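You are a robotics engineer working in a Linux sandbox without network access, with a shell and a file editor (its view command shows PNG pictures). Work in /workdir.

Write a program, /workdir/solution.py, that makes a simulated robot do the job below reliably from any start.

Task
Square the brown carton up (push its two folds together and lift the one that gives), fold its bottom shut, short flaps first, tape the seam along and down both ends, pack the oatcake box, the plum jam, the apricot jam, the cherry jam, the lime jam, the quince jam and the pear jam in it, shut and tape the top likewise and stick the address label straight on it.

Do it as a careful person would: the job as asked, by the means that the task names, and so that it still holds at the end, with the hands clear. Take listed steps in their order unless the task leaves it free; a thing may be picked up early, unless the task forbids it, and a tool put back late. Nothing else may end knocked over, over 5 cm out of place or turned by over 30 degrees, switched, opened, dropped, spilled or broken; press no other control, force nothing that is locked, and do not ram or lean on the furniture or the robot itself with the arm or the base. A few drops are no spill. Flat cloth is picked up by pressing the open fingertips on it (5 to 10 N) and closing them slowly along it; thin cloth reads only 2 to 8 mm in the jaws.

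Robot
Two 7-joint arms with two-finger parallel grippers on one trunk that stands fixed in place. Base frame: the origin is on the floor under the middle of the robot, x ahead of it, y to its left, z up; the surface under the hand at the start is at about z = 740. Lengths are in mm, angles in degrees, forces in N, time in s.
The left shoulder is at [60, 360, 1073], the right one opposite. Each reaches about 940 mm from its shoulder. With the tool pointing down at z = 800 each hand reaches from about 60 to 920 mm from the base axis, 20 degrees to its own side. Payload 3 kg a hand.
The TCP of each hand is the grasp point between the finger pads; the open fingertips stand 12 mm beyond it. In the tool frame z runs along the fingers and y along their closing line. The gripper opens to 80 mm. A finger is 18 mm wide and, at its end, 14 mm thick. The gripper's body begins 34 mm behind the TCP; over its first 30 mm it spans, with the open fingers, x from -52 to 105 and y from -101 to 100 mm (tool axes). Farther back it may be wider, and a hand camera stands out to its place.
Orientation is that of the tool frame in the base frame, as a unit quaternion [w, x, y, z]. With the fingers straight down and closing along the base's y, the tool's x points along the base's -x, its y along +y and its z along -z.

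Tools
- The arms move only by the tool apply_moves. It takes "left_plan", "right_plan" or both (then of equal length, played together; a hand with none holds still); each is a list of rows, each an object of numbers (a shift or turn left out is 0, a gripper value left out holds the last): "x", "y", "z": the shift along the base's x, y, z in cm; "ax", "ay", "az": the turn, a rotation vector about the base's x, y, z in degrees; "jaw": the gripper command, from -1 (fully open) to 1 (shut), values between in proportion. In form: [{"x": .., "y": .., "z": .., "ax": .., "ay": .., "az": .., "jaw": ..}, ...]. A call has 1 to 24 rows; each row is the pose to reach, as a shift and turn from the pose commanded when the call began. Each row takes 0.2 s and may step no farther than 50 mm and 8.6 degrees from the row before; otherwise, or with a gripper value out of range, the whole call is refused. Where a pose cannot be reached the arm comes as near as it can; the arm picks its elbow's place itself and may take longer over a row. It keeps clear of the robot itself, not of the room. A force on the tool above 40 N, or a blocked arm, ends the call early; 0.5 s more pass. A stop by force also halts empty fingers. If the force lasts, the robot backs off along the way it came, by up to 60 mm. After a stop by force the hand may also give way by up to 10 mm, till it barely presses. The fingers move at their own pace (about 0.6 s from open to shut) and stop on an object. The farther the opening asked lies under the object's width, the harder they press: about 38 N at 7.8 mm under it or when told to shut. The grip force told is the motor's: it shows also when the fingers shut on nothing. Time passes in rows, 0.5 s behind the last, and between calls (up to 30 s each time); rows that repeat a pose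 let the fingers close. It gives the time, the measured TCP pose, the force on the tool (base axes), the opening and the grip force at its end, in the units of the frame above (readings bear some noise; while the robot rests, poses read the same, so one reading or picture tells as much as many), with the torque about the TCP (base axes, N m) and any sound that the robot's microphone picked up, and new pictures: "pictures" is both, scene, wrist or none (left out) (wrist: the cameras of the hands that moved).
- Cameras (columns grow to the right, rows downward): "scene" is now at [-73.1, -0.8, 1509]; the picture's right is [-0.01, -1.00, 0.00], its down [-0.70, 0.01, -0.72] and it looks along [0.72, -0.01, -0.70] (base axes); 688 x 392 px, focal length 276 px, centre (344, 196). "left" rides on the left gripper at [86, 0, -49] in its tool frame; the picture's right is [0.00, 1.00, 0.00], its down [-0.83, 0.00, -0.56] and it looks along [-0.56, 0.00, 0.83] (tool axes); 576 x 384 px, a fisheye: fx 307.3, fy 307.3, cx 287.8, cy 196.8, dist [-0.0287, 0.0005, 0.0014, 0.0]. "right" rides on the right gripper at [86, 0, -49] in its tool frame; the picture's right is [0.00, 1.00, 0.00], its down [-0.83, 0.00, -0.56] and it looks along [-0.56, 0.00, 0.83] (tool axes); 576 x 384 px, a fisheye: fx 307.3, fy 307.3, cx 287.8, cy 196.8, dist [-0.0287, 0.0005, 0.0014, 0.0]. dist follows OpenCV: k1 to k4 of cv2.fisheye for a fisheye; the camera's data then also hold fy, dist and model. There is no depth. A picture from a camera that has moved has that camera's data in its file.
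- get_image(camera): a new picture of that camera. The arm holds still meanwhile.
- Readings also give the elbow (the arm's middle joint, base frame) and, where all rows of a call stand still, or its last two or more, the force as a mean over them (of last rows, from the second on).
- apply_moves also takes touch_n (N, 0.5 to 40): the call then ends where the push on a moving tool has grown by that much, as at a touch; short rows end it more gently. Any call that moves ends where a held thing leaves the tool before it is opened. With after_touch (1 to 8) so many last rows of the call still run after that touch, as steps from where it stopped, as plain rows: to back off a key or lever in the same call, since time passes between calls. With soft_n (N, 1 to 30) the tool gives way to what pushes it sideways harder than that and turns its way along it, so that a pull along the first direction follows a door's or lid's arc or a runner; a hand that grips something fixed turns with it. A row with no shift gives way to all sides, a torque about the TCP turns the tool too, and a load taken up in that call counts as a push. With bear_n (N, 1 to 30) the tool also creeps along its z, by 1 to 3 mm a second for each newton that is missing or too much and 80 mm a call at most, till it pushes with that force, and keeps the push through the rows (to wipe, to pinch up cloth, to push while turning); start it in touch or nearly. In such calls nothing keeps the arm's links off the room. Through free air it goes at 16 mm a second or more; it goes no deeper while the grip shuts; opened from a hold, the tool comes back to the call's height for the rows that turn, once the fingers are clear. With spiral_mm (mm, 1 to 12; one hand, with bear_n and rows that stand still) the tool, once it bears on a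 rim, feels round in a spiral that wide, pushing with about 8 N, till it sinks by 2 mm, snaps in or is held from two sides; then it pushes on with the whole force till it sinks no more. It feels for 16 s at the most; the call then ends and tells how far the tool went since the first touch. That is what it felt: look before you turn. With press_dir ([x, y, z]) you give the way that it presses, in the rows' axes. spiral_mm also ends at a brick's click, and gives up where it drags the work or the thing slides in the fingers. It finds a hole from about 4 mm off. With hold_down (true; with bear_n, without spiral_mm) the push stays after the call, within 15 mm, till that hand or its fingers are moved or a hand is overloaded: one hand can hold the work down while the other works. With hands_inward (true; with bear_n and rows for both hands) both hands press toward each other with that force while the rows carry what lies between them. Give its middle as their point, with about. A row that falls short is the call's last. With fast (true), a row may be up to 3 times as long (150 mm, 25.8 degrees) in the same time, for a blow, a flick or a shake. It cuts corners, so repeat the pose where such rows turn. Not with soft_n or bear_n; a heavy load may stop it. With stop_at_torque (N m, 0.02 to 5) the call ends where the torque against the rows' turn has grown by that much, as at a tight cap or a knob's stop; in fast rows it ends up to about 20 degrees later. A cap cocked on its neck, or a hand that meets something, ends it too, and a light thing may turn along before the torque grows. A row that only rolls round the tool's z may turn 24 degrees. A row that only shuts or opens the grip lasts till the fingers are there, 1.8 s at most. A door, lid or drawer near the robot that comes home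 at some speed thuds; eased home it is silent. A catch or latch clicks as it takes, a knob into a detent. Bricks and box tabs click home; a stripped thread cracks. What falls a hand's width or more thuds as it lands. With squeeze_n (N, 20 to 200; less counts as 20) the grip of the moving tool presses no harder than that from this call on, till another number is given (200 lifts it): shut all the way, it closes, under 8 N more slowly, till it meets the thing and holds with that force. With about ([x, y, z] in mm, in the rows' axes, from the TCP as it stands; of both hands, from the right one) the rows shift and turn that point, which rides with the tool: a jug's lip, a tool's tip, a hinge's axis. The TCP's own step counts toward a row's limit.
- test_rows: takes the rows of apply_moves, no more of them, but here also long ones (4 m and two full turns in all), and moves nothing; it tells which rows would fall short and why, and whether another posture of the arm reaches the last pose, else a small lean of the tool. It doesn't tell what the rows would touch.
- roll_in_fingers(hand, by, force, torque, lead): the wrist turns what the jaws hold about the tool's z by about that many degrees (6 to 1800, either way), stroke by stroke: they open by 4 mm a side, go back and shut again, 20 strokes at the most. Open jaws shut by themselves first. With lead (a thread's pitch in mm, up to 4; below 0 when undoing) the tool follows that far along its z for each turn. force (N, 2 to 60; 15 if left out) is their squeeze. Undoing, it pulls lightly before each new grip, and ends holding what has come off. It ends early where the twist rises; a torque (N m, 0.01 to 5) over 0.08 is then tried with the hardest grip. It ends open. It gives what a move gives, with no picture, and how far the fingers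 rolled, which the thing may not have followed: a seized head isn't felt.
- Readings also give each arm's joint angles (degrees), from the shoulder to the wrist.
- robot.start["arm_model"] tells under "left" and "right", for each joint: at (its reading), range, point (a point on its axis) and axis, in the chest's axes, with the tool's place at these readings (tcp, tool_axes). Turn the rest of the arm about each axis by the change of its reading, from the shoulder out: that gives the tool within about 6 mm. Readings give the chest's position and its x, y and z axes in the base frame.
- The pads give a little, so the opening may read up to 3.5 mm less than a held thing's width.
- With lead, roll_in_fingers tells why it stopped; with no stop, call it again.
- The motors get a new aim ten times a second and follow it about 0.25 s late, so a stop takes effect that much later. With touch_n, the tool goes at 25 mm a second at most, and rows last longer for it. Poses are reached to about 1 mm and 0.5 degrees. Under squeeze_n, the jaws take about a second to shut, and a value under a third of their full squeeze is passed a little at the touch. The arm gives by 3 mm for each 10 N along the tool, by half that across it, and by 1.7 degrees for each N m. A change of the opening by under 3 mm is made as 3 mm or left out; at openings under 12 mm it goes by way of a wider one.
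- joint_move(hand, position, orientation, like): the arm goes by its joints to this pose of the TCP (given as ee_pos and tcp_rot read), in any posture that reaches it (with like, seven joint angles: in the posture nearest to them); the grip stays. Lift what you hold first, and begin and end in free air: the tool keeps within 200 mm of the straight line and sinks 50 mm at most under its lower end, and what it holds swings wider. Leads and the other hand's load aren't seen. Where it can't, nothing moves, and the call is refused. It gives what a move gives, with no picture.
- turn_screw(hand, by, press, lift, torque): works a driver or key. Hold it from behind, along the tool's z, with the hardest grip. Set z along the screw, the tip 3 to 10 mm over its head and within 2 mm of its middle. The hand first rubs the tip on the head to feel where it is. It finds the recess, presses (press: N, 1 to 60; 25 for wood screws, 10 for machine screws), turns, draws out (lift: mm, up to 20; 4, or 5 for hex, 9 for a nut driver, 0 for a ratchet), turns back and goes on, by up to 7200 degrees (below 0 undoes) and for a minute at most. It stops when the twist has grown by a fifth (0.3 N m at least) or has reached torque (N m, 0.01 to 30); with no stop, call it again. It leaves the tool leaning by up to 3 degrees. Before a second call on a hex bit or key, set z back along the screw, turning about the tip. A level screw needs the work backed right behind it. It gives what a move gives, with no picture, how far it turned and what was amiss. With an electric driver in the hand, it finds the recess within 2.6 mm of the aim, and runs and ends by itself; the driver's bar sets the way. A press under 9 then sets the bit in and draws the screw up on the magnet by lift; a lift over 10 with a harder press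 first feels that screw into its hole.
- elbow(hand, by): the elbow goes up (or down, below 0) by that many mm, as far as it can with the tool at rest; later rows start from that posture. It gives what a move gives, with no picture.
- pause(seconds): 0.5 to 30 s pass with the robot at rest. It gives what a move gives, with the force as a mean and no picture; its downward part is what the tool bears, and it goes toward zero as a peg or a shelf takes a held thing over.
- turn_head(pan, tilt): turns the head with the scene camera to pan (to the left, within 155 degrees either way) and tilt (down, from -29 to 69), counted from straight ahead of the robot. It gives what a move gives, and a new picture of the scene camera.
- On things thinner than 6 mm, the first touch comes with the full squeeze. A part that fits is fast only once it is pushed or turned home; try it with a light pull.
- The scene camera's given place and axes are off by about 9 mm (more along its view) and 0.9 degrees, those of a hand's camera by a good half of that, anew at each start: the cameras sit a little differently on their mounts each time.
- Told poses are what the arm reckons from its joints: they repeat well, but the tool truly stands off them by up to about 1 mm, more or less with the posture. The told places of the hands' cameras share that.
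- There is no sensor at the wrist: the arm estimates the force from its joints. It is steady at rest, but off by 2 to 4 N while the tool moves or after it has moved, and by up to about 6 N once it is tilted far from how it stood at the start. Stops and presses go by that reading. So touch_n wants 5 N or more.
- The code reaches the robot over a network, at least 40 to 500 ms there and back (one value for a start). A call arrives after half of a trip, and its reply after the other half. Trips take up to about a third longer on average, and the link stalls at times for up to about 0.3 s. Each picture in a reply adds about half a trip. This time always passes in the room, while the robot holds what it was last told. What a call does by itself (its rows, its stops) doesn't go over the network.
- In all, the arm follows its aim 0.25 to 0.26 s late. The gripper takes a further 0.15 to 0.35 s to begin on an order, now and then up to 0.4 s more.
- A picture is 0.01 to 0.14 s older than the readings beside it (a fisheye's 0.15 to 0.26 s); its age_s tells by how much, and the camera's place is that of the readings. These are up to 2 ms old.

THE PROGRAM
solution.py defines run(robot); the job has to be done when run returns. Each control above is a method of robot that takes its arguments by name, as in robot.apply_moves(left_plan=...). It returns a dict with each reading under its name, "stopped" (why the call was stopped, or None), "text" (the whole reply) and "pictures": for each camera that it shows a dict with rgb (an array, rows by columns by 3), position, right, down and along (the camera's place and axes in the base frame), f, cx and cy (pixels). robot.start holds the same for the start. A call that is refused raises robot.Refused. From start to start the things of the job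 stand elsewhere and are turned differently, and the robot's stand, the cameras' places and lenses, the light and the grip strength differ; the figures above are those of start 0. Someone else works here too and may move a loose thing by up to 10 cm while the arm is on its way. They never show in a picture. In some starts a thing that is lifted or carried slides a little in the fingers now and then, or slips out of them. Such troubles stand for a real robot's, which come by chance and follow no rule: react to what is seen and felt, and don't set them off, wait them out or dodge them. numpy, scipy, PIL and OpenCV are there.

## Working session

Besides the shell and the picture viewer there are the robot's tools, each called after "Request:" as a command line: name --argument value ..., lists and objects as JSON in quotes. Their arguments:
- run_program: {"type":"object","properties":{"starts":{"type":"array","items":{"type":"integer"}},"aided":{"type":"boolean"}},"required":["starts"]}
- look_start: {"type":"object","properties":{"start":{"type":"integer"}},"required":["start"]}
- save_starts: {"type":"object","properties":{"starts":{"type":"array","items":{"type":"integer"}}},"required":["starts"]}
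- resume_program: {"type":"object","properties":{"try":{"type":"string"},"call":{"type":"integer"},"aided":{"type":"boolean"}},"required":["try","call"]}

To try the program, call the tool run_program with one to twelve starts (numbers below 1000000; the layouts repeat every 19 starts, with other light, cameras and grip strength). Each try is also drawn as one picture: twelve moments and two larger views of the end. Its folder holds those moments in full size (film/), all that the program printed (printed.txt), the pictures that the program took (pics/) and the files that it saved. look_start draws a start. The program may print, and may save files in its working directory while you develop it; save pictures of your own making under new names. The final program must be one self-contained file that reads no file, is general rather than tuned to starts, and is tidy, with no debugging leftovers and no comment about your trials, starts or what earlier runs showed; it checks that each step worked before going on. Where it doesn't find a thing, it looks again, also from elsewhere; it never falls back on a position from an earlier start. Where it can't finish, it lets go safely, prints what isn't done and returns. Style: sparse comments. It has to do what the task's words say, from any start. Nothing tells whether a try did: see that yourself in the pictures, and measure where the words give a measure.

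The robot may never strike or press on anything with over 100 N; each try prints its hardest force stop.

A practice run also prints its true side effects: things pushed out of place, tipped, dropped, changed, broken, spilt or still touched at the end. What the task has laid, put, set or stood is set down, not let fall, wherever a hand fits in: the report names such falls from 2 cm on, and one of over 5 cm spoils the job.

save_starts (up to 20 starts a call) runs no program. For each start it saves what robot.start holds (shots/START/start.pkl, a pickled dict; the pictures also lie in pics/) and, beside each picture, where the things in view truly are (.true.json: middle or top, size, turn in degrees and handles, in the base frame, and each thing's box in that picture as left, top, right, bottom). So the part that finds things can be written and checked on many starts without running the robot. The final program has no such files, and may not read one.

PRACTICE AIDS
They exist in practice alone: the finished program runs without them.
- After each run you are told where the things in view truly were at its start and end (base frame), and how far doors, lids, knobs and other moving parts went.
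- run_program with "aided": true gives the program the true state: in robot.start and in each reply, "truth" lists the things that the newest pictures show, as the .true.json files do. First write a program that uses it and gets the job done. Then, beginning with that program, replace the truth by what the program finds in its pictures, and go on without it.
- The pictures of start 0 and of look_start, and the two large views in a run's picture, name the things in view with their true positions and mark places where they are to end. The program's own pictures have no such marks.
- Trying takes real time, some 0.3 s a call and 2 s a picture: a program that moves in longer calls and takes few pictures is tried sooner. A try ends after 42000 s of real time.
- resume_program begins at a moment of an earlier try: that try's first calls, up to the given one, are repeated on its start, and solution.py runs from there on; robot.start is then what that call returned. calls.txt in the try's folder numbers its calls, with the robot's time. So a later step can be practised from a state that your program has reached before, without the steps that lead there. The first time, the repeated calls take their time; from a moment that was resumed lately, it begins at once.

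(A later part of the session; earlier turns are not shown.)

```bash
cd /workdir/src; cat p1_core.py p3_pilot.py
```

```text
"""Squares a flat carton, shuts and tapes its bottom, packs it, shuts and tapes its top, labels it."""
from collections import namedtuple
from contextlib import suppress
from copy import copy
from itertools import product

import cv2
import numpy as np
from scipy.optimize import least_squares, linear_sum_assignment
from scipy.spatial.transform import Rotation

LEFT, RIGHT = 'left', 'right'
SIDES = {LEFT: 1, RIGHT: -1}
TABLE = 740.0


class Trouble(Exception):
    """A step did not work."""


class Stopped(Trouble):
    """A move ended early."""


class Slipped(Trouble):
    """What a hand held has left it."""


def require(condition, complaint):
    if not condition:
        raise Trouble(complaint)


# ---------------------------------------------------------------- geometry

def vec(*values):
    return np.array(values, float)


def norm(v):
    return float(np.linalg.norm(v))


def unit(v):
    return np.asarray(v, float) / norm(v)


def cos(degrees):
    return np.cos(np.radians(degrees))


def sin(degrees):
    return np.sin(np.radians(degrees))


def bearing(v):
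    return float(np.degrees(np.arctan2(v[1], v[0])))


def wrap(angle, period=360, about=0):
    return (angle - about + period / 2) % period - period / 2 + about


def turn(rotvec):
    return Rotation.from_rotvec(np.radians(rotvec)).as_matrix()


def rotvec(R):
    return np.degrees(Rotation.from_matrix(R).as_rotvec())


def Rx(angle):
    return turn(vec(angle, 0, 0))


def Ry(angle):
    return turn(vec(0, angle, 0))


def Rz(angle):
    return turn(vec(0, 0, angle))


def tool(z, x):
    """The orientation with the fingers along z and the hand's camera on the side of x."""
    z = unit(z)
    x = unit(vec(*x) - z * (z @ x))
    return np.c_[x, np.cross(z, x), z]


DOWN = tool((0, 0, -1), (-1, 0, 0))
UP = vec(0, 0, 1)


class Frame:
    """A place and a turn on the table; heights stay those of the base frame."""

    def __init__(self, x, y, yaw):
        self.x, self.y, self.yaw = float(x), float(y), float(yaw)
        self.origin, self.R = vec(x, y, 0), Rz(yaw)

    def at(self, *p):
        return self.origin + self.R @ vec(*p)

    def points(self, P):
        return self.origin + P @ self.R.T

    def local(self, P):
        return (P - self.origin) @ self.R

    def pose(self, p, R, *more):
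        return (self.at(*p), self.R @ R, *more)

    def moved(self, x, y, yaw=0):
        return Frame(*self.at(x, y, 0)[:2], self.yaw + yaw)

    def distance(self, other):
        return norm(self.origin - other.origin)


BASE = Frame(0, 0, 0)


# ---------------------------------------------------------------- arms

class Arm:
    """Kinematics of one arm, for many postures at once."""

    def __init__(self, model, chest):
        self.zero = vec(*model['at'])
        self.low, self.high = np.array(model['range']).T
        self.points = np.array(model['point']) + chest
        self.axes = np.array([unit(a) for a in model['axis']])
        self.tcp = vec(*model['tcp']) + chest
        self.R = Rotation.from_matrix(np.array(model['tool_axes']).T).as_matrix()

    def forward(self, q):
        R, t = np.tile(np.eye(3), (len(q), 1, 1)), np.zeros((len(q), 3))
        points, axes = [], []
        for point, axis, angle in zip(self.points, self.axes, (q - self.zero).T):
            points.append(R @ point + t)
            axes.append(R @ axis)
            R = R @ turn(angle[:, None] * axis)
            t = points[-1] - R @ point
        return R @ self.tcp + t, R @ self.R, np.stack(points, 1), np.stack(axes, 1)

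    def follow(self, q, p, R, rounds=3):
        """Goes to the poses by the least joint motion, as the robot does. Gives joints and miss."""
        for i in range(rounds + 1):
            tcp, now, points, axes = self.forward(q)
            error = np.c_[p - tcp, np.radians(rotvec(R @ now.transpose(0, 2, 1))) * 300]
            if i == rounds:
                return q, np.linalg.norm(error, axis=1)
            Jt = np.radians(np.concatenate([np.cross(axes, tcp[:, None] - points), axes * 300], 2))
            for _ in range(2):
                step = (Jt @ np.linalg.solve(Jt.transpose(0, 2, 1) @ Jt + .05 * np.eye(6), error[..., None]))[..., 0]
                Jt = Jt * ~((q <= self.low) & (step < 0) | (q >= self.high) & (step > 0))[..., None]
            step *= np.minimum(1, 15 / (abs(step).max(1, keepdims=True) + 1e-9))
            q = np.clip(q + step, self.low, self.high)

    def slack(self, q):
        """Degrees to the nearest joint limit; a stretched elbow counts as one."""
        return np.minimum(np.minimum(q - self.low, self.high - q).min(1), q[:, 3] - 32)

    def links(self, q):
        """Balls round elbow and wrist: their middles and radii."""
        tcp, R, P, X = self.forward(q)
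        bend = P[:, 4] + 384 * X[:, 4] * np.sign(((P[:, 3] - P[:, 4]) * X[:, 4]).sum(1))[:, None]
        return (np.stack([P[:, 2], bend, P[:, 3] + 60 * X[:, 3], P[:, 3] - 60 * X[:, 3],
                          P[:, 4] + 65 * X[:, 5], P[:, 4] - 65 * X[:, 5], tcp - 240 * R[..., 2]], 1),
                vec(75, 75, 72, 72, 60, 60, 58))


YAW_MIDDLE = {LEFT: -53, RIGHT: 57}


def lean_and_yaw(hand, R):
    axis = np.cross(-UP, R[:, 2])
    lean = axis / max(norm(axis), 1e-9) * np.degrees(np.arctan2(norm(axis), -R[2, 2]))
    return vec(*lean[:2], wrap(bearing(-(turn(-lean) @ R)[:, 0]), about=YAW_MIDDLE[hand]))


def swing(hand, start, end):
    """Poses from start to end that turn the wrist the way its last joint can go."""
    a, b = lean_and_yaw(hand, start[1]), lean_and_yaw(hand, end[1])
    count = int(max(norm(end[0] - start[0]) / 44, norm(b - a) / 7)) + 1
    share = np.arange(1, count + 1)[:, None] / count
    v = a + (b - a) * share
    return list(zip(start[0] + (end[0] - start[0]) * share, turn(v * (1, 1, 0)) @ turn(v * UP) @ DOWN))


def subdivide(paths, step, degrees):
    """Cuts paths of waypoints (position, orientation[, opening]) into short rows that run together."""
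    rows, last = [], [path[0] for path in paths]
    for stops in list(zip(*paths))[1:]:
        goals = [(*w, *old[len(w):]) for w, old in zip(stops, last)]
        moves = [(w[0] - old[0], rotvec(w[1] @ old[1].T)) for w, old in zip(goals, last)]
        count = int(max(max(norm(d) / step, norm(r) / degrees) for d, r in moves)) + 1
        for share in np.arange(1, count + 1) / count:
            rows.append([(old[0] + d * share, turn(r * share) @ old[1], *w[2:])
                         for old, (d, r), w in zip(last, moves, goals)])
        last = goals
    return rows


class Bot:
    """Moves the hands through waypoints."""

    def __init__(self, robot):
        self.robot, self.state = robot, robot.start
        self.aim = {h: self.pose(h) for h in SIDES}
        self.opening = {h: self.width(h) for h in SIDES}

    def pose(self, hand):
        w, x, y, z = self.state[hand + '_tcp_rot']
        return vec(*self.state[hand + '_ee_pos']), Rotation.from_quat([x, y, z, w]).as_matrix()

    def joints(self, hand):
        return vec(*self.state[hand + '_joint angles'])

    def force(self, hand):
        return vec(*self.state[hand + '_contact_force'])

    def width(self, hand):
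        return self.state[hand + '_gripper_width']

    def squeeze(self, hand):
        return self.state[hand + '_finger_force']

    def play(self, paths, frame=BASE, step=40, degrees=7, rest=0, **options):
        """Plays a path for each hand, together, and rests some rows at the end."""
        count = max(map(len, paths.values()))
        rows = subdivide([[(*self.aim[h], self.opening[h])] + [frame.pose(*w) for w in (path + path[-1:] * count)[:count]]
                          for h, path in paths.items()], step, degrees)
        rows += rows[-1:] * rest
        for part in np.array_split(np.arange(len(rows)), -(-len(rows) // 24)):
            self.send(dict(zip(paths, zip(*(rows[i] for i in part)))), options)

    def send(self, rows, options):
        for h in rows:
            p0, R0 = self.aim[h]
            options = {**options, h + '_plan': [
                dict(zip(('x', 'y', 'z', 'ax', 'ay', 'az', 'jaw'),
                         map(float, (*(p - p0) / 10, *rotvec(R @ R0.T), np.clip(1 - w / 40, -1, 1)))))
                for p, R, w in rows[h]]}
        self.state = self.robot.apply_moves(**options)
        short = 'out of reach' in self.state['text']
        for h in rows:
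            self.aim[h] = self.pose(h) if self.state['stopped'] or short else rows[h][-1][:2]
            self.opening[h] = rows[h][-1][2]
        self.check_stop()
        if short and max(norm(self.pose(h)[0] - rows[h][-1][0]) for h in rows) > 8:
            raise Trouble('a pose is out of reach')

    def rest(self):
        """Lets the arms come to rest in free air. A stop leaves their aim unsure; now it is where they stand."""
        self.state = self.robot.pause(seconds=.5)
        self.aim = {h: self.pose(h) for h in SIDES}

    def check_stop(self):
        why = self.state['stopped']
        if why:
            raise Slipped('a thing slipped out of the fingers') if 'left the tool' in why else Stopped(why.split(';')[0])

    def shift(self, shifts, frame=BASE, **options):
        """Moves hands by one or more offsets from where they are aimed."""
        self.play({h: [(self.aim[h][0] + frame.R @ d, self.aim[h][1]) for d in np.atleast_2d(ds)]
                   for h, ds in shifts.items()}, **options)

    def grip(self, hand, opening, **options):
        self.play({hand: [(*self.aim[hand], opening)]}, rest=1, **options)
        return self.width(hand)

    def feel(self, hand, places, newtons=7):
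        """Goes slowly to one or more places, and tells whether a touch ended the move."""
        try:
            self.play({hand: [(p, self.aim[hand][1]) for p in np.atleast_2d(places)]}, step=5, touch_n=newtons)
        except Stopped:
            return True
        return False

    def press(self, hands, push, newtons, stiffness, reach):
        """Creeps along each hand's way till push() reads this force. Gives the distance gone."""
        gone = 0
        for _ in range(6):
            step = np.clip((newtons - push()) / stiffness, max(-4, -reach - gone), min(4, reach - gone))
            if abs(newtons - push()) < max(2, newtons / 7) or abs(step) < .2:
                break
            self.shift({h: way * step for h, way in hands.items()}, step=3, rest=2)
            gone += step
        return gone

    def reposture(self, hand, p, R, like):
        x, y, z, w = Rotation.from_matrix(R).as_quat()
        self.state = self.robot.joint_move(hand=hand, position=[float(v) for v in p], like=[float(v) for v in like],
                                           orientation=[float(v) for v in (w, x, y, z)])
        self.aim[hand] = self.pose(hand)
        self.check_stop()


# ---------------------------------------------------------------- routes

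BODY = np.array([(i * x, y, z) for x, half, z in ((20, 103, -35), (30, 96, -78), (24, 103, -112))
                 for i in (-1, 1) for y in np.linspace(-half, half, 7)]
                + [(x, y, z) for x, z in ((-52, -40), (45, -55), (73, -51), (101, -56), (108, -85), (-45, -160), (45, -160))
                   for y in (-24, 0, 24)] + [(-35, -72, -128), (-72, -35, -128), (-52, -52, -150)])
AMPLE = 20
EASY_POSTURE = vec(0, 0, 0, 125, 0, 60, 0)
Way = namedtuple('Way', 'margin plain top entry arc postures')


def hand_points(opening):
    fingers = [(x, side * (opening / 2 + t), z) for side in (-1, 1) for x in (-9, 9)
               for t, z in ((0, 12), (14, 12), (0, -12), (20, -12), (26, -30))]
    return np.r_[BODY, fingers]


def raised(waypoint, z):
    return (vec(*waypoint[0][:2], max(z, waypoint[0][2])), *waypoint[1:])


def densify(path):
    return [path[0]] + [row[0] for row in subdivide([path], 50, 10)]


class Pilot(Bot):
    """Finds ways through free air, and postures that keep the arms off the room."""

    def __init__(self, robot):
        super().__init__(robot)
        chest = vec(*robot.start['chest position'])
        self.arms = {h: Arm(robot.start['arm_model'][h], chest) for h in SIDES}
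        self.table, self.half_width = BASE, 600
        self.things = []
        self.load = {h: np.zeros((0, 3)) for h in SIDES}

    def gap(self, P, skip=None):
        """How far points are from the side walls and from all things but one."""
        return np.min([self.half_width + 15 - abs(self.table.local(P)[..., 1])]
                      + [thing.gap(P) for thing in self.things if thing is not skip], 0)

    def room(self, hand, p, R, opening=80, skip=None):
        """How far a hand and its load stay from walls and things at these poses."""
        P = p[..., None, :] + np.r_[hand_points(opening), self.load[hand]] @ R.swapaxes(-1, -2)
        return self.gap(P, skip).min(-1)

    def room_along(self, hand, path, **options):
        return self.room(hand, np.array([w[0] for w in path]), np.array([w[1] for w in path]), **options).min()

    def margin(self, hand, q):
        P, radii = self.arms[hand].links(q)
        gap = np.minimum(self.gap(P), P[..., 2] - TABLE) - radii
        trunk = np.hypot(P[..., 0], P[..., 1]).min(1) - 190
        return np.minimum(np.minimum(gap.min(1), trunk), 3 * self.arms[hand].slack(q))

    def trace(self, hand, q, path):
        """Follows a path from many postures at once. Gives the last postures and the least margins."""
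        least = np.inf
        for w in path:
            q, miss = self.arms[hand].follow(q, *w[:2])
            least = np.minimum(least, self.margin(hand, q) - 20 * np.maximum(miss - 1, 0))
        return q, least

    def postures(self, hand, p, R):
        arm = self.arms[hand]
        share = np.random.default_rng(0).uniform(.15, .85, (160, 7))
        q, miss = arm.follow(arm.low + (arm.high - arm.low) * share, p, R, rounds=25)
        return q[(miss < .5) & (self.margin(hand, q) > 0)]

    def apart(self, hand, p, R):
        """How far a hand and its load stay from the other arm at these poses."""
        other = LEFT if hand == RIGHT else RIGHT
        balls, radii = self.arms[other].links(self.joints(other)[None])
        tcp, axes = self.pose(other)
        balls, radii = np.r_[balls[0], tcp + BODY[::3] @ axes.T], np.r_[radii, [25] * len(BODY[::3])]
        P = p[..., None, :] + np.r_[BODY[::2], self.load[hand]] @ R.swapaxes(-1, -2)
        return (np.linalg.norm(P[..., None, :] - balls, axis=-1) - radii).min((-1, -2))

    def flight(self, hand, start, goal, spare):
        """Poses from over start to over goal, as low as they pass all things with room to spare."""
        def lowest(start, goal):
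            for z in min(start[0][2], goal[0][2]) + np.arange(0, 500, 20):
                poses = [raised(start, z)] + swing(hand, raised(start, z), raised(goal, z))
                P = np.array([p + np.r_[hand_points(80), self.load[hand]] @ R.T for p, R, *_ in poses])
                if min([P[..., 2].min() - JAR_TOP] + [thing.gap(P).min() for thing in self.things]) > spare:
                    break
            return poses[:-1] + [raised(goal, z)]

        return lowest(lowest(start, start)[0], lowest(goal, goal)[0])

    def plan(self, hand, path, like=None):
        """A way to a path's start, at some height over things."""
        ways = []
        for spare in 18, 70:
            ways.append(self.way_along(hand, self.flight(hand, self.aim[hand], path[0], spare), path, like))
            if ways[-1].margin > 12:
                break
        return max(ways, key=lambda way: way.margin)

    def way_along(self, hand, flight, path, like):
        """Goes straight if the arm can do the whole path after that,
        else along an arc or by the joints into a better posture. Plain is the margin without the joints' move."""
        top, entry = flight[0], flight[-1]
        onward = densify([entry] + path)
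        q, _ = self.trace(hand, self.joints(hand)[None], densify([self.aim[hand], top]))

        def judge(flight):
            there, margin = self.trace(hand, q, flight)
            after = self.trace(hand, there, onward)[1][0]
            return (min(margin[0], self.room_along(hand, flight) + 2), there,
                    after if like is None or norm(there - like) < 120 else min(after, 0))

        during, _, after = judge(flight)
        straight = Way(min(during, after), min(during, after), top, entry, [], [])
        Q = self.postures(hand, *entry[:2]) if straight.margin < AMPLE else []
        if not len(Q):
            return straight
        between = q + (Q - q) * np.linspace(0, 1, 15)[1:, None, None]
        margins = self.trace(hand, Q, onward)[1]
        for joints, middle in zip(between[:-1], sin(np.linspace(0, 180, 15)[1:])):
            p, R, _, _ = self.arms[hand].forward(joints)
            stray = middle * abs(Q - q)[:, :3].max(1) / 4
            margins = np.min([margins, self.margin(hand, joints) - stray, self.room(hand, p, R) - 5,
                              self.apart(hand, p, R), p[:, 2] - min(top[0][2], entry[0][2]) + 75], 0)
        merit = (np.minimum(margins, 2 * AMPLE) - .25 * np.maximum(abs(Q[:, [0, 2]]) - 70, 0).sum(1)
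                 - .08 * np.linalg.norm(Q - (q if like is None else like), axis=1))
        if like is not None:
            merit[np.linalg.norm(Q - like, axis=1) > 120] -= 100
        best = np.argsort(-merit)[:5]
        if margins[best[0]] < straight.margin + 3:
            return straight
        arc = densify([top] + list(zip(*self.arms[hand].forward(between[:, best[0]])[:2])))
        during, there, after = judge(arc)
        if during < 5 or norm(there - Q[best[0]]) > 120:
            return straight._replace(margin=margins[best[0]], postures=Q[best])
        return Way(margins[best[0]], after, top, entry, arc, Q[best] if after < min(AMPLE, margins[best[0]] - 5) else [])

    def travel(self, paths, frame=BASE, like=None, detour=False):
        """Brings each hand to the start of its path, in a posture that can do the rest."""
        paths = {h: [frame.pose(*w) for w in path] for h, path in paths.items()}
        ways = {}
        for h, path in paths.items():
            way = self.plan(h, path, like)
            if way.margin < 0 or not self.change_posture(h, way):
                if not detour:
                    self.draw_back(h)
                    way = self.plan(h, path, like)
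                require(way.margin > min(0, self.margin(h, self.joints(h)[None])[0]) - 5 and self.change_posture(h, way),
                        'no safe way for the arm')
            ways[h] = way
        self.glide({h: way.top for h, way in ways.items() if not way.arc and not len(way.postures)})
        flights = {h: [(*w, *way.entry[2:]) for w in swing(h, self.aim[h], way.entry)] + paths[h][:1] for h, way in ways.items()}
        self.play(flights, step=47, degrees=8)

    def draw_back(self, hand):
        """Takes a hand up into free air, and unwinds its arm."""
        self.travel({hand: [(vec(560, SIDES[hand] * 300, 1080), DOWN)]}, detour=True)
        if norm(self.joints(hand) - EASY_POSTURE) > 90:
            with suppress(self.robot.Refused):
                self.reposture(hand, *self.aim[hand], EASY_POSTURE)

    def glide(self, goals):
        if any(norm(w[0] - self.aim[h][0]) > 3 for h, w in goals.items()):
            self.play({h: [w] for h, w in goals.items()})

    def change_posture(self, hand, way):
        if way.arc or len(way.postures):
            self.play({hand: way.arc or [way.top]})
        for like in way.postures:
            try:
                with suppress(self.robot.Refused):
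                    self.reposture(hand, *way.entry[:2], like)
                    return True
            except Stopped:
                return False
        return not len(way.postures) or way.plain > 3

    def mind_elbow(self, hand, path, frame):
        """Raises the elbow if it would swing into the room along a path."""
        if self.trace(hand, self.joints(hand)[None], densify([self.aim[hand]] + [frame.pose(*w) for w in path]))[1][0] < AMPLE:
            self.state = self.robot.elbow(hand=hand, by=80)
```

```bash
cd /workdir/src; cat p4_moves.py p5_carton.py; cat dbg.py go.sh mk.sh
```

```text
# ---------------------------------------------------------------- manoeuvres, in the carton's frame
# Its seam runs along y. A manoeuvre gives one hand's legs, each a list of waypoints.

LONG, SHORT, FLAP = 87, 122, 85              # hinges from the middle; a flap's length
RIM, HIGH_RIM = TABLE + 99, TABLE + 183      # the short flaps' hinges: top up, bottom up
LONG_RIM, LID = 4, 6                         # the long flaps' hinges and their top, over that


def lengthwise(side, lean):
    return Rx(-side * lean) @ DOWN


def crosswise(side, lean):
    return Rx(-side * lean) @ Rz(-side * 90) @ DOWN


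def level(side, roll, dip):
    return Ry(-roll) @ tool((0, -side * cos(dip), -sin(dip)), (0, 0, 1))


def by_point(place, R, point, *opening):
    """The waypoint that brings a point of the tool to a place."""
    return (vec(*place) - R @ point, R, *opening)


def offset(waypoint, *shift):
    return (waypoint[0] + shift, *waypoint[1:])


def on_flap(hinge, way, angle, reach, R, opening, finger=0):
    """A fingertip behind a flap that has folded by an angle toward a way."""
    along, behind = way * sin(angle) + UP * cos(angle), UP * sin(angle) - way * cos(angle)
    lead = np.clip(-8 * behind @ R, -1, 1)
    point = vec(9 * lead[0], finger * (opening / 2 + 7) + 7 * lead[1], 12)
    return by_point(hinge + along * reach + 2 * behind, R, point, opening)


def opening_legs(side, first, slide, sunk=10):
    """Pushes the two folds together and lifts the right one, from the angle at which the walls stand.
    On the way the hands slide the carton by (x, y, yaw)."""
    def left(angle, push):
        lean = np.interp(angle, (16, 30, 50, 80), (-8, 10, 10, 33))
        depth = np.interp(lean, (-8, 10), (6, 0))
        y = 205 - 110 * (1 - cos(angle)) + 3 * sin(angle) - push
        return by_point((0, y, TABLE + 1 + 18 * sin(max(lean, 10)) + depth * .8), crosswise(1, lean), (-9, 0, 12 - depth), 48)

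    def right(angle, push):
        lean = np.interp(angle, (40, 88), (0, -40))
        depth = np.interp(angle, (0, 40, 50, 88), (7, 4, 8, 10))
        y = -35 - 110 * (1 - cos(angle)) - 170 * cos(angle) - 4 * sin(angle) + push
        z = TABLE + np.interp(angle, (0, 5, 40, 50), (11, 5, -1, 3)) + 170 * sin(angle)
        return by_point((0, y, z), crosswise(-1, lean), (-9.5, 0, 12 - depth), 48)

    def at(angle, push=None):
        push = np.interp(angle, (8, 16, 40, 50), (14, 9, 5, 2)) if push is None else push
        return offset((left if side > 0 else right)(angle, push), 0, 25 * (1 - cos(first)), 0)

    def slid(waypoints, share=1):
        return [Frame(*vec(*slide) * share).pose(*w) for w in waypoints]

    def beyond(angle, y, z):
        return offset(top[-1], 0, 170 * (cos(102) - cos(angle)) + y, 170 * (sin(angle) - sin(102)) + z)

    beside = at(first, -14)
    top = [offset(at(88), 0, y * (side < 0), z * (side < 0)) for y, z in ((12, 0), (26, -2))]
    lift = [slid([at(a)], ramp(a, 30, 88))[0] for a in (5, 8, 12, 16, 22, 30, 40, 50, 60, 70, 80, 88) if a > first]
    if side > 0:
        clear = [offset(top[-1], 0, y, z) for y, z in ((45, 4), (90, 60), (90, 150))]
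        rest = clear, clear[-1:], clear[-1:], clear[-1:]
    else:
        rest = (top[-1:], [beyond(a, 0, -sunk - 8 * ramp(a, 102, 120)) for a in range(105, 121, 5)],
                [beyond(a, 0, -sunk - 8) for a in range(125, 141, 5)],
                [beyond(a, -14, 4) for a in range(130, 94, -5)] + [beyond(95, -74, 64)])
    return ([offset(beside, 0, 0, 110), offset(beside, 0, 0, 50)], [offset(beside, 0, 0, 20), beside, at(first)],
            lift + slid(top), *map(slid, rest))


def clasp(side, frame, z, roll, dip, half=115):
    """A hand's fingertips on the carton's end wall."""
    edge = 9 * np.sign(dip)
    return frame.pose(*by_point(vec(0, side * half, z) + Ry(-roll) @ vec(0, 0, edge), level(side, roll, dip), (edge, 0, 12), 72))


def tumbling_legs(side, start, goal, low, high, rolls, dips, carry):
    """Clasps the carton by its ends, turns it about its length and sets it down at the goal."""
    def at(share, z, half=115):
        frame = Frame(*(start.origin + (goal.origin - start.origin) * share)[:2], start.yaw + (goal.yaw - start.yaw) * share)
        return clasp(side, frame, z, np.interp(share, (0, 1), rolls), np.interp(share, np.linspace(0, 1, len(dips)), dips), half)

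    return ([at(0, low + 150, 155), at(0, low + 80, 152)], [at(0, low + 20, 150), at(0, low, 140)],
            [at(0, low, 128), at(0, low, 118)],
            [at(share, carry) for share in np.linspace(0, 1, 13)] + [at(1, high + 8)], [at(1, high), at(1, high, 132)],
            [at(1, high + 20, 150), at(1, high + 150, 158)])


def crease_short_legs(side, rim, first):
    """Folds a short flap in and past level, from the angle at which it stands."""
    R, hinge, way = lengthwise(side, 12), vec(10, side * SHORT, rim), vec(0, -side, 0)
    fold = [on_flap(hinge, way, a, np.interp(a, (0, 45, 90, 135), (58, 52, 36, 28)), R, 80, -side) for a in range(0, 106, 7)]
    lead = [offset(fold[0], 0, side * (FLAP * sin(-a) + min(5, -a / 4)), FLAP * (cos(a) - 1)) for a in np.arange(first, 0, 8)]
    start = (lead + fold)[0]
    return ([offset(start, 0, side * 30, 130), offset(start, 0, side * 15, 0)], lead + fold,
            fold[-2:-9:-2] + [offset(fold[-8], 0, side * 40, 110)])


def tuck_legs(side, rim):
    """One finger keeps a short flap down while the other draws a long flap over it."""
    end = -side

    def at(y, z, roll, opening):
        R = level(side, end * roll, 20)
        point = (-9, -end * np.sign(R[0, 1]) * (opening / 2 + 14), 12)
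        return by_point((end * 29, side * y, rim + z), R, point, opening)

    def astride(angle):
        reach, roll = 58 - .22 * angle, angle
        for _ in range(4):
            out = 2 + 11.5 * abs(sin(angle - roll))
            d = vec(LONG - 29 - reach * sin(angle) + out * cos(angle), 8 + reach * cos(angle) + out * sin(angle))
            span = np.sqrt(d @ d - 11.5 ** 2)
            roll = bearing(d) - bearing((span, 11.5))
        return at(95, -11, roll, span - 14)

    pinch = [at(95, -11, roll, 80) for roll in (18, 22, 26, 30, 34)]
    for angle in (0, 5, 10, 15, 20, 25, 30, 35, 40, 46, 52, 58, 64, 70, 76):
        pinch += [(*pinch[-1][:2], astride(angle)[2]), astride(angle)]
    ease = [offset(w, 0, 0, 1.5 * i) for i, w in enumerate(pinch[-6:-19:-2], 1)]
    return ([at(165, 170, 15, 80), at(160, 32, 15, 80)],
            [at(140, 32, 15, 80), at(97, 30, 15, 80), at(96, 0, 15, 80), at(95, -11, 15, 80)], pinch, ease,
            [offset(ease[-1], 0, 0, 17), offset(ease[-1], 0, side * 45, 22)], [offset(ease[-1], 0, side * 70, 120)])


def crease_long_legs(side, rim):
    end = -side
    R, hinge = crosswise(side, 28), vec(end * LONG, side * 6, rim + LONG_RIM)
    fold = [on_flap(hinge, vec(-end, 0, 0), a, 62, R, 50, -end * np.sign(R[0, 1])) for a in range(5, 91, 5)]
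    return ([offset(fold[0], 0, side * 90, 80), offset(fold[0], end * 4, side * 20, 45), offset(fold[0], end * 4, 0, 0)],
            fold, [offset(fold[-1], end * 8, 0, 22), offset(fold[-1], end * 28, 0, 50)],
            [offset(fold[-1], end * 30, side * 20, 80), offset(fold[-1], end * 30, side * 150, 130)])


def hold_legs(side, rim):
    """Both fingers of one hand press the long flaps shut. Then it lets the tape gun pass,
    and steadies the carton on the taped end."""
    top = rim + LID

    def at(angle):
        x, z = LONG - 67 * sin(angle) + 2 * cos(angle), 67 * cos(angle) + 2 * sin(angle)
        return by_point((0, side * 70, rim + LONG_RIM + z), crosswise(side, 28), (9, 0, 12), min(80, 2 * x))

    shut, R = [at(a) for a in range(45, 91, 5)], crosswise(side, 2)
    stay, over = by_point((0, -side * 45, top), R, (9, 0, 12)), (vec(-35, side * 45, top + 290), R)
    aside = (vec(-45, side * 410, top + 300), R)
    return ([offset(shut[0], 0, 0, 60), offset(shut[0], 0, 0, 8)], shut + [offset(shut[-1], 0, 0, -d) for d in (2, 4)],
            [offset(shut[-1], 0, 0, 8)],
            [(*offset(shut[-1], 0, side * 30, 48)[:2], 80), (vec(-15, side * 270, top + 150), crosswise(side, 20)), aside],
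            [over, offset(stay, -20, side * 15, 175)], [offset(stay, 0, 0, 20)], [offset(stay, 0, 0, -4)],
            [offset(stay, -10, side * 8, 120), over], [offset(aside, 0, side * 30, 20)])


def spread_short_legs(side):
    R, hinge = crosswise(side, 8), vec(0, side * SHORT, RIM + 2)
    fold = [on_flap(hinge, vec(0, side, 0), a, np.interp(a, (0, 30, 90), (68, 66, 62)), R, 60) for a in np.linspace(0, 115, 18)]
    return ([offset(fold[0], 0, -side * 12, 110), offset(fold[0], 0, -side * 12, 0)], fold,
            fold[15:6:-2] + [offset(fold[7], 0, 0, 90)])


def spread_long_legs(side):
    R, hinge = Ry(-10 * (side > 0)) @ crosswise(side, 28), vec(side * LONG, side * 14, RIM + 6)
    fold = [on_flap(hinge, vec(side, 0, 0), a, 68, R, 30, side * np.sign(R[0, 1])) for a in range(0, 46, 5)]
    return ([offset(fold[0], -side * 10, side * 120, 110), offset(fold[0], -side * 10, side * 30, 80),
             offset(fold[0], -side * 10, 0, 0)], fold,
            fold[6::-3] + [offset(fold[0], 0, side * 30, 80), offset(fold[0], 0, side * 160, 130)])


LABEL_HOLD = tool((1, 0, -1), (0, 1, 0))


def peeling_legs():
    """In the label's frame: scoops up its free end and, once the fingers have shut, peels it off its stand."""
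    legs = [(-95, 90), (-85, 30)], [(-85, 8), (-55, 6), (-46, 12), (-40, 20)], [(-50, 30)], [(-80, 150)]
    return [[(vec(x, 0, LABEL_TOP + z), LABEL_HOLD) for x, z in leg] for leg in legs]


def labelling_legs(side):
    """Sets the hanging label's edge on the far flap, lays it down and draws the opened fingers off."""
    legs = [(3, 150), (3, 110)], [(3, 92), (10, 80), (26, 55), (37, 34), (39, 28)], [(48, 24), (76, 24)], [(102, 90)]
    return [[(vec(44, y, RIM + LID + z), Rz(-90) @ LABEL_HOLD, opening) for y, z in leg]
            for leg, opening in zip(legs, (0, 0, 12, 12))]


def pinning_legs(side):
    """Holds the label down while the other hand comes off its glue."""
    legs = [(170, 130)], [(34, 14)], [(34, -5)], [(34, 14), (170, 130)]
    return [[by_point((44, side * y, RIM + LID + z), crosswise(side, 28), (9, 0, 12), 30) for y, z in leg] for leg in legs]


ROLLER = vec(183, -31, 0)
GUN_UPRIGHT = tool((1, 0, 0), (0, 0, 1)) @ DOWN.T
GUN_HOLD = Ry(7) @ DOWN
GUN_HANGS = vec(570, -20, 1220), GUN_UPRIGHT @ GUN_HOLD


def trimming_legs(side):
    """The tape gun sags in the fingers as it is lifted. The other hand pushes its head back till it hangs plumb."""
    legs = [(140, 190), (140, 30)], [(40, 30)], [(64, 30), (64, 220)]
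    return [[(GUN_HANGS[0] + (x, side * y, -135), level(side, 0, 12), 0) for x, y in leg] for leg in legs]


def taping_legs(side, top, first, short=0):
    """Rolls tape up the right wall, along the seam and down the left wall, and cuts it.
    The gun leans along each push, since the fingers bear little twist. A far lean is for a weak grip,
    which gives way, so the roller then keeps moving into the wall."""
    def at(y, z, lean):
        G = Rx(lean) @ GUN_UPRIGHT
        return vec(0, y, top + z) + G @ (vec(short, 0, 0) - ROLLER), G @ GUN_HOLD

    give = ramp(first, 36, 50)
    low, last = 6 * give - 55, -66 - 9 * give
    legs = ([(-165, 100, 8), (-165, 70, 18)], [(-165, low, first)], [(-142, low, first), (-130 - 2 * give, low, first)],
            [(3 * give - 130, -30, first), (5 * give - 130, -6, first), (-134, 4, 20), (-134, 11, 14),
             (-128, 15, 8), (-114, 15, 8), (-108, 12, 8)],
            [(-22, 12, 8)], [(30, 12.3, -20), (116, 12.3, -35), (118, 11.5, -66)],
            [(y, z, last) for y, z in ((124, 11), (129, 11), (136, 9), (141, 3), (142, -8), (137, -11), (131, -17))],
            [(129, -24, last), (129 - 4 * give, -57, last)],
            [(130, -57, -36), (170, -57, -45)], [(170, 100, -30), (-120, 120, -10)])
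    return [[at(*w) for w in leg] for leg in legs]


# ---------------------------------------------------------------- seeing the carton

def lying(angles):
    """The panels of the carton on its side, its end walls at an angle to the table."""
    dy, dz = 170 * cos(angles[0]), 170 * sin(angles[0])
    ring = [(120 + dy / 2, 0), (dy / 2 - 120, 0), (-120 - dy / 2, dz + 6), (120 - dy / 2, dz + 6)]
    ring = [(y + 3 * np.sign(y), z + TABLE) for y, z in ring]
    return np.array([[(-134, *a), (134, *a), (134, *b), (-134, *b)] for a, b in zip(ring, np.roll(ring, 1, 0))])


def upright(rim):
    """The panels of the standing carton, by the angles of its left, right, far and near flap."""
    def panels(angles):
        found = [[(-LONG, -SHORT, TABLE + 8), (LONG, -SHORT, TABLE + 8), (LONG, SHORT, TABLE + 8), (-LONG, SHORT, TABLE + 8)]]
        for out, half, width, z, angle in zip(np.array([(0, 1, 0), (0, -1, 0), (1, 0, 0), (-1, 0, 0)]),
                                              (SHORT, SHORT, LONG, LONG), (LONG, LONG, SHORT, SHORT),
                                              (rim, rim, rim + LONG_RIM, rim + LONG_RIM), angles):
            across, hinge = np.cross(UP, out), out * half + UP * z
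            foot, wall = out * (half + 2) + UP * TABLE, across * (width + 2)
            tip, flap = hinge + FLAP * (UP * cos(angle) - out * sin(angle)), across * (width - 3)
            found += [[foot - wall, foot + wall, hinge + 2 * out + wall, hinge + 2 * out - wall],
                      [hinge - flap, hinge + flap, tip + flap, tip - flap]]
        return np.array(found)
    return panels


TOP_UP, BOTTOM_UP = upright(RIM), upright(HIGH_RIM)


def bounds(panels):
    return [(0, 0, *abs(part[..., :2]).max((0, 1)), 0, part[..., 2].max()) for part in np.array_split(panels, 2)]


class Likeness:
    """Scores how well panels cover what is brown in a picture, and how well their borders lie on its edges."""

    def __init__(self, view, around, cell, spare, blur, edges):
        pixels = view.project(around)
        low = np.maximum(pixels.min(0) - spare, 0)
        high = np.maximum(low + 30, np.minimum(pixels.max(0) + spare, view.clear.shape[::-1]))
        grid = np.dstack(np.meshgrid(np.arange(low[0], high[0], cell), np.arange(low[1], high[1], cell)))
        self.shape, self.eye = grid.shape[:2], view.position
        self.rays = np.float32(view.rays(grid).reshape(-1, 3).T)
        clear = sample(view.clear, grid)
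        brown, light = (sample(cv2.GaussianBlur(f, (0, 0), blur), grid) for f in (view.field('brown'), view.colours[..., 2]))
        self.cover = (2 * brown - 1) * clear * ramp(light, -2.2, -1.4)
        changes = [abs(np.diff(light, axis=axis)) / .25 + abs(np.diff(brown, axis=axis)) / .5 for axis in (0, 1)]
        self.borders = [(np.tanh(c) - .3) * np.delete(clear, 0, axis) for axis, c in enumerate(changes) if edges]

    def labels(self, panels):
        """The number of the nearest panel in each direction, 0 for none."""
        corner = panels[:, 0]
        inverse = np.linalg.inv(np.stack([panels[:, 1] - corner, panels[:, 3] - corner, corner - self.eye], 2))
        labels, nearest = np.zeros(self.rays.shape[1], np.uint8), np.zeros(self.rays.shape[1], np.float32)
        for k, (a, b, nearness) in enumerate(np.float32(inverse) @ self.rays, 1):
            hit = (np.minimum(a, b) > 0) & (np.maximum(np.maximum(a, b), nearest) < nearness)
            labels[hit], nearest[hit] = k, nearness[hit]
        return labels.reshape(self.shape)

    def score(self, panels):
        labels = self.labels(panels)
        return self.cover[labels > 0].sum() + sum(b[np.diff(labels, axis=axis) > 0].sum() for axis, b in enumerate(self.borders))

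    def match(self, panels):
        """From -1 to 1: how brown the panels are, less how brown the band round them is."""
        inside = np.uint8(self.labels(panels) > 0)
        band = cv2.dilate(inside, np.ones((17, 17))) - inside
        return (self.cover[inside > 0].sum() / (inside.sum() + 1) - self.cover[band > 0].sum() / (band.sum() + 1)) / 2


def fit_carton(views, frame, shape, angles, choices=()):
    """The carton's frame and the angles of its shape, each out of some choices, and how well that matches."""
    def panels(x):
        return frame.moved(*x[:3]).points(shape(x[3:]))

    def best(options):
        return max(options, key=lambda x: sum(scorer.score(panels(x)) for scorer in scorers))

    def climb(x, steps):
        for _ in range(12):
            before = x
            for step in steps:
                x = best([x, x + step, x - step])
            if x is before:
                break
        return x

    x = vec(0, 0, 0, *angles)
    steps = np.diag(vec(1, 1, .4, *[1.5] * len(angles)))[:None if len(choices) else 3]
    for size in 12, 4, 1.5:
        scorers = [Likeness(view, panels(x).reshape(-1, 3), 3, 70, 1, True) for view in views]
        for i in range(3, len(steps)):
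            x = best([x] + [np.r_[x[:i], a, x[i + 1:]] for a in choices])
        x = climb(x, size * steps)
    scorers = [Likeness(view, panels(x).reshape(-1, 3), 1.5, 18, 4, False) for view in views]
    for size in 1.2, .4:
        x = climb(x, size * steps[:3])
    return frame.moved(*x[:3]), list(x[3:]), min(scorer.match(panels(x)) for scorer in scorers)


def lies_flat_at(views, frame):
    """Whether there is card under all four corners."""
    return all(sample(view.field('brown'), view.project(frame.points(np.array([[(x, y, TABLE + 6) for x in (-122, 122)]])))).min() > .5
               for view, y in zip(views, (192, -192)))


def tape_gaps(views, frame, top):
    """How many of some spots along the seam and down both ends are no more orange than the card beside them."""
    gaps = 0
    for view, side in zip(views, (1, -1)):
        spots = [(side * y, top) for y in (10, 40, 70, 100)] + [(side * (SHORT + 2), top - z) for z in (20, 32)]
        P = frame.points(np.array([[(x, y, z) for x in (-10, 0, 10, -50, -42, 42, 50)] for y, z in spots]))
        blueness = sample(view.colours[..., 1], view.project(P))
        gaps += int((np.median(blueness[:, 3:], 1) - np.median(blueness[:, :3], 1) < .1).sum())
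    return gaps


# ---- development only
import json, sys, time, pickle, traceback, os
np.set_printoptions(precision=1,suppress=True,linewidth=220)
class Spy:
    def __init__(s,r,n=0): s.r=r; s.start=r.start; s.Refused=r.Refused; s.n=n; s.tag=''; s.truth={}; s.T={}; s.log=open('log.jsonl','w')
    def say(s,*a):
        s.log.write(json.dumps(dict(call='say',n=s.n,tag=s.tag,text=' '.join(map(str,a))))+'\n'); s.log.flush()
    def __getattr__(s,name):
        f=getattr(s.r,name)
        def call(**k):
            try: out=f(**k)
            except s.Refused as e: s.say('REFUSED',name,e); raise
            s.n+=1
            rec={a:v for a,v in out.items() if a not in('pictures','text')}; rec.update(n=s.n,call=name,tag=s.tag)
            fr=[x for x in traceback.extract_stack()[:-1] if x.filename.endswith('solution.py')]
            rec['where']='>'.join(f'{x.name}:{x.lineno}' for x in fr if x.name not in('run','<lambda>','send','<module>','<listcomp>','drive'))
            note=' / '.join(l for l in out['text'].split('\n') if l.strip() and not l.startswith(('time_s','left_','right_','chest','head','truth','stops so far','picture')) and 'joints allow' not in l)
            rec['note']=note
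            if name=='get_image':
                s.truth[k['camera']]={t['name']:t for t in out.get('truth') or []}; s.T.update(s.truth[k['camera']]); p=out['pictures'][k['camera']]
                rec['camera']=k['camera']; rec['pic']={a:v for a,v in p.items() if a!='rgb'}
                rec['file']=f"p{s.n:03d}_{k['camera']}.png"; cv2.imwrite(rec['file'],np.asarray(p['rgb'])[...,::-1]); rec['note']=''
            else: rec.pop('truth',None)
            s.log.write(json.dumps(rec,default=lambda a:np.asarray(a).tolist())+'\n'); s.log.flush()
            return out
        return call
def oracle(T,shape,angles,old):
    C={k[13:]:v for k,v in T.items() if k.startswith('brown carton')}
    ang=[C[k]['now'] if 'back' not in k else 180-C[k]['now'] for k in ('left wall','right wall','back wall') if k in C]
    W={k:vec(*C[k]['centre']) for k in ('left wall','right wall') if k in C}
    if len(W)==2: c=(W['left wall']+W['right wall'])/2; f=Frame(*c[:2],bearing(W['left wall']-W['right wall'])-90)
    else:
        k=next(iter(W)); ax=[C[n]['axis'] for n in C if n.endswith('flap') and n.startswith(('left','right'))]
        yaw=wrap(bearing(ax[0]),180) if ax else old.yaw
        f=Frame(*W[k][:2],yaw).moved(0,-122 if k[0]=='l' else 122)
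    if shape is lying: return f,ang[:1],ang[:1]
    part=' bottom flap' if shape is BOTTOM_UP else ' top flap'
    names=('left','right')+(('back','front') if shape is BOTTOM_UP else ('front','back'))
    return f,[C[n+part]['now'] if n+part in C else a for n,a in zip(names,angles)],ang[:1]
ORACLE=False
def trueframe(T,thing):
    n={'label':'address label','tape gun':'blue tape gun','flat carton':'brown carton'}.get(thing.name,thing.name)
    if n not in T: return None
    t=T[n]
    if thing.kind is LABEL: return Frame(*t['centre'][:2],t['yaw']+90)
    if thing.kind is GUN: return Frame(*t['handles'][0][:2],t['yaw']).moved(50,0)
    if thing.kind is FLAT: return Frame(*t['centre'][:2],t['yaw']+90).moved(0,-85)
    return Frame(*t['centre'][:2],t['yaw'])
class DevJob(Job):
    def refind(s,thing,views,*a,**k):
        old=thing.frame; ok=Job.refind(s,thing,views,*a,**k); t=trueframe(s.robot.T,thing); f=thing.frame
        e=None if t is None else vec(*t.local(f.origin)[:2],0 if thing.kind is JAR else wrap(f.yaw-t.yaw,180))
        s.robot.say('REFIND' if not ok or f.distance(old)>5 or e is not None and abs(e).max()>2.5 else 'refind',thing.name,ok,'LYING'*(thing.kind is FALLEN_BOX),'moved',round(f.distance(old),1),'err',e); return ok
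    def find_fallen(s,jar,views):
        ok=Job.find_fallen(s,jar,views); t=s.robot.T.get(jar.name); f=jar.frame
        s.robot.say('FALLEN',jar.name,ok,(round(f.x),round(f.y),round(f.yaw)),'true',t and t['centre'],'scores',[round(x[0],2) for x in FALLEN_JAR.search(views,f,200,200,2)]); return ok
    def fit_carton(s,shape,angles,choices=()):
        r=s.robot; T={}
        for h in SIDES: T.update(r.truth.get(h,{}))
        try: tr=oracle(T,shape,angles,s.carton.frame) if T else None
        except Exception: tr=None
        got=Job.fit_carton(s,shape,angles,choices)
        d=lambda f:(round(f.x,1),round(f.y,1),round(f.yaw,1))
        r.say('CARTON',{lying:'lying',TOP_UP:'top',BOTTOM_UP:'bottom'}[shape],2,'guess',d(s.carton.frame),[round(a) for a in angles],'got',d(got[0]),[round(a) for a in got[1]],round(float(got[2]),2),*(('true',d(tr[0]),[round(a) for a in tr[1]],tr[2]) if tr else ()))
        return got
def freeze(job):
    K={JAR:'JAR',BOX:'BOX',FALLEN_BOX:'FALLEN_BOX',FALLEN_JAR:'FALLEN_JAR',LABEL:'LABEL',GUN:'GUN',FLAT:'FLAT'}
    class P(pickle.Pickler):
        def persistent_id(s,o):
            if isinstance(o,Kind): return K[o]
            if o is job.robot: return 'robot'
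            if isinstance(o,type) and o.__name__ in globals() and globals()[o.__name__] is o and o.__module__!='numpy' and not o.__module__.startswith('scipy'): return o.__name__
    import io; f=io.BytesIO(); st=job.bot.state; job.bot.state=None; job.views=[]; P(f).dump(job); job.bot.state=st; return f.getvalue()
def thaw(data,robot):
    class U(pickle.Unpickler):
        def persistent_load(s,k): return robot if k=='robot' else globals()[k]
    import io; job=U(io.BytesIO(data)).load(); job.bot.state=robot.start; return job
def drive(robot,first=0,last=99,state=None,n=0):
    r=Spy(robot,n); job=DevJob(r) if state is None else thaw(state,r); t0=time.time()
    for i,(name,step) in enumerate(job.steps()):
        if not first<=i<=last: continue
        r.tag=name; r.say('STEP',i,name,'wall',round(time.time()-t0))
        if i: open(f'state{i}_{r.n}.pkl','wb').write(freeze(job))
        try: step()
        except Exception as e:
            w='>'.join(f'{x.name}:{x.lineno}' for x in traceback.extract_tb(e.__traceback__)[1:])
            print('FAIL',i,name,r.n,w,repr(e)[:300]); r.say('FAIL',w,repr(e)); 
            for h in SIDES: r.get_image(camera=h)
            return job
        if i==0: r.say('THINGS',[(t.name[:5],round(t.frame.x),round(t.frame.y),round(t.frame.yaw)) for t in job.bot.things],'table',round(job.bot.table.x),round(job.bot.table.y),round(job.bot.table.yaw,1),job.bot.half_width)
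    open(f'state{i+1 if last==99 else last+1}_{r.n}.pkl','wb').write(freeze(job))
    print('done',r.n,round(time.time()-t0)); return job
#!/bin/bash
# go.sh ORACLE first last [run]   builds the dev solution; with a run, embeds that run's state for the first step
cd /workdir/src
python3 - "$@" <<'P' > /tmp/x_run.py
import sys,glob,base64
o,first,last=sys.argv[1:4]; print('ORACLE =',bool(int(o)))
if len(sys.argv)>4:
    f=glob.glob(f'/workdir/runs/{sys.argv[4]}/state{first}_*.pkl')[0]; n=int(f[:-4].split('_')[-1]); print('resume at call',n,file=sys.stderr)
    print(f'import base64\ndef run(robot): drive(robot,{first},{last},base64.b64decode({base64.b64encode(open(f,"rb").read())!r}),{n})')
else: print(f'def run(robot): drive(robot,{first},{last})')
P
./mk.sh dbg.py $EXTRA /tmp/x_run.py
#!/bin/bash
cd /workdir/src; cat p[0-9]_*.py "$@" > /workdir/solution.py; python3 -m py_compile /workdir/solution.py
```

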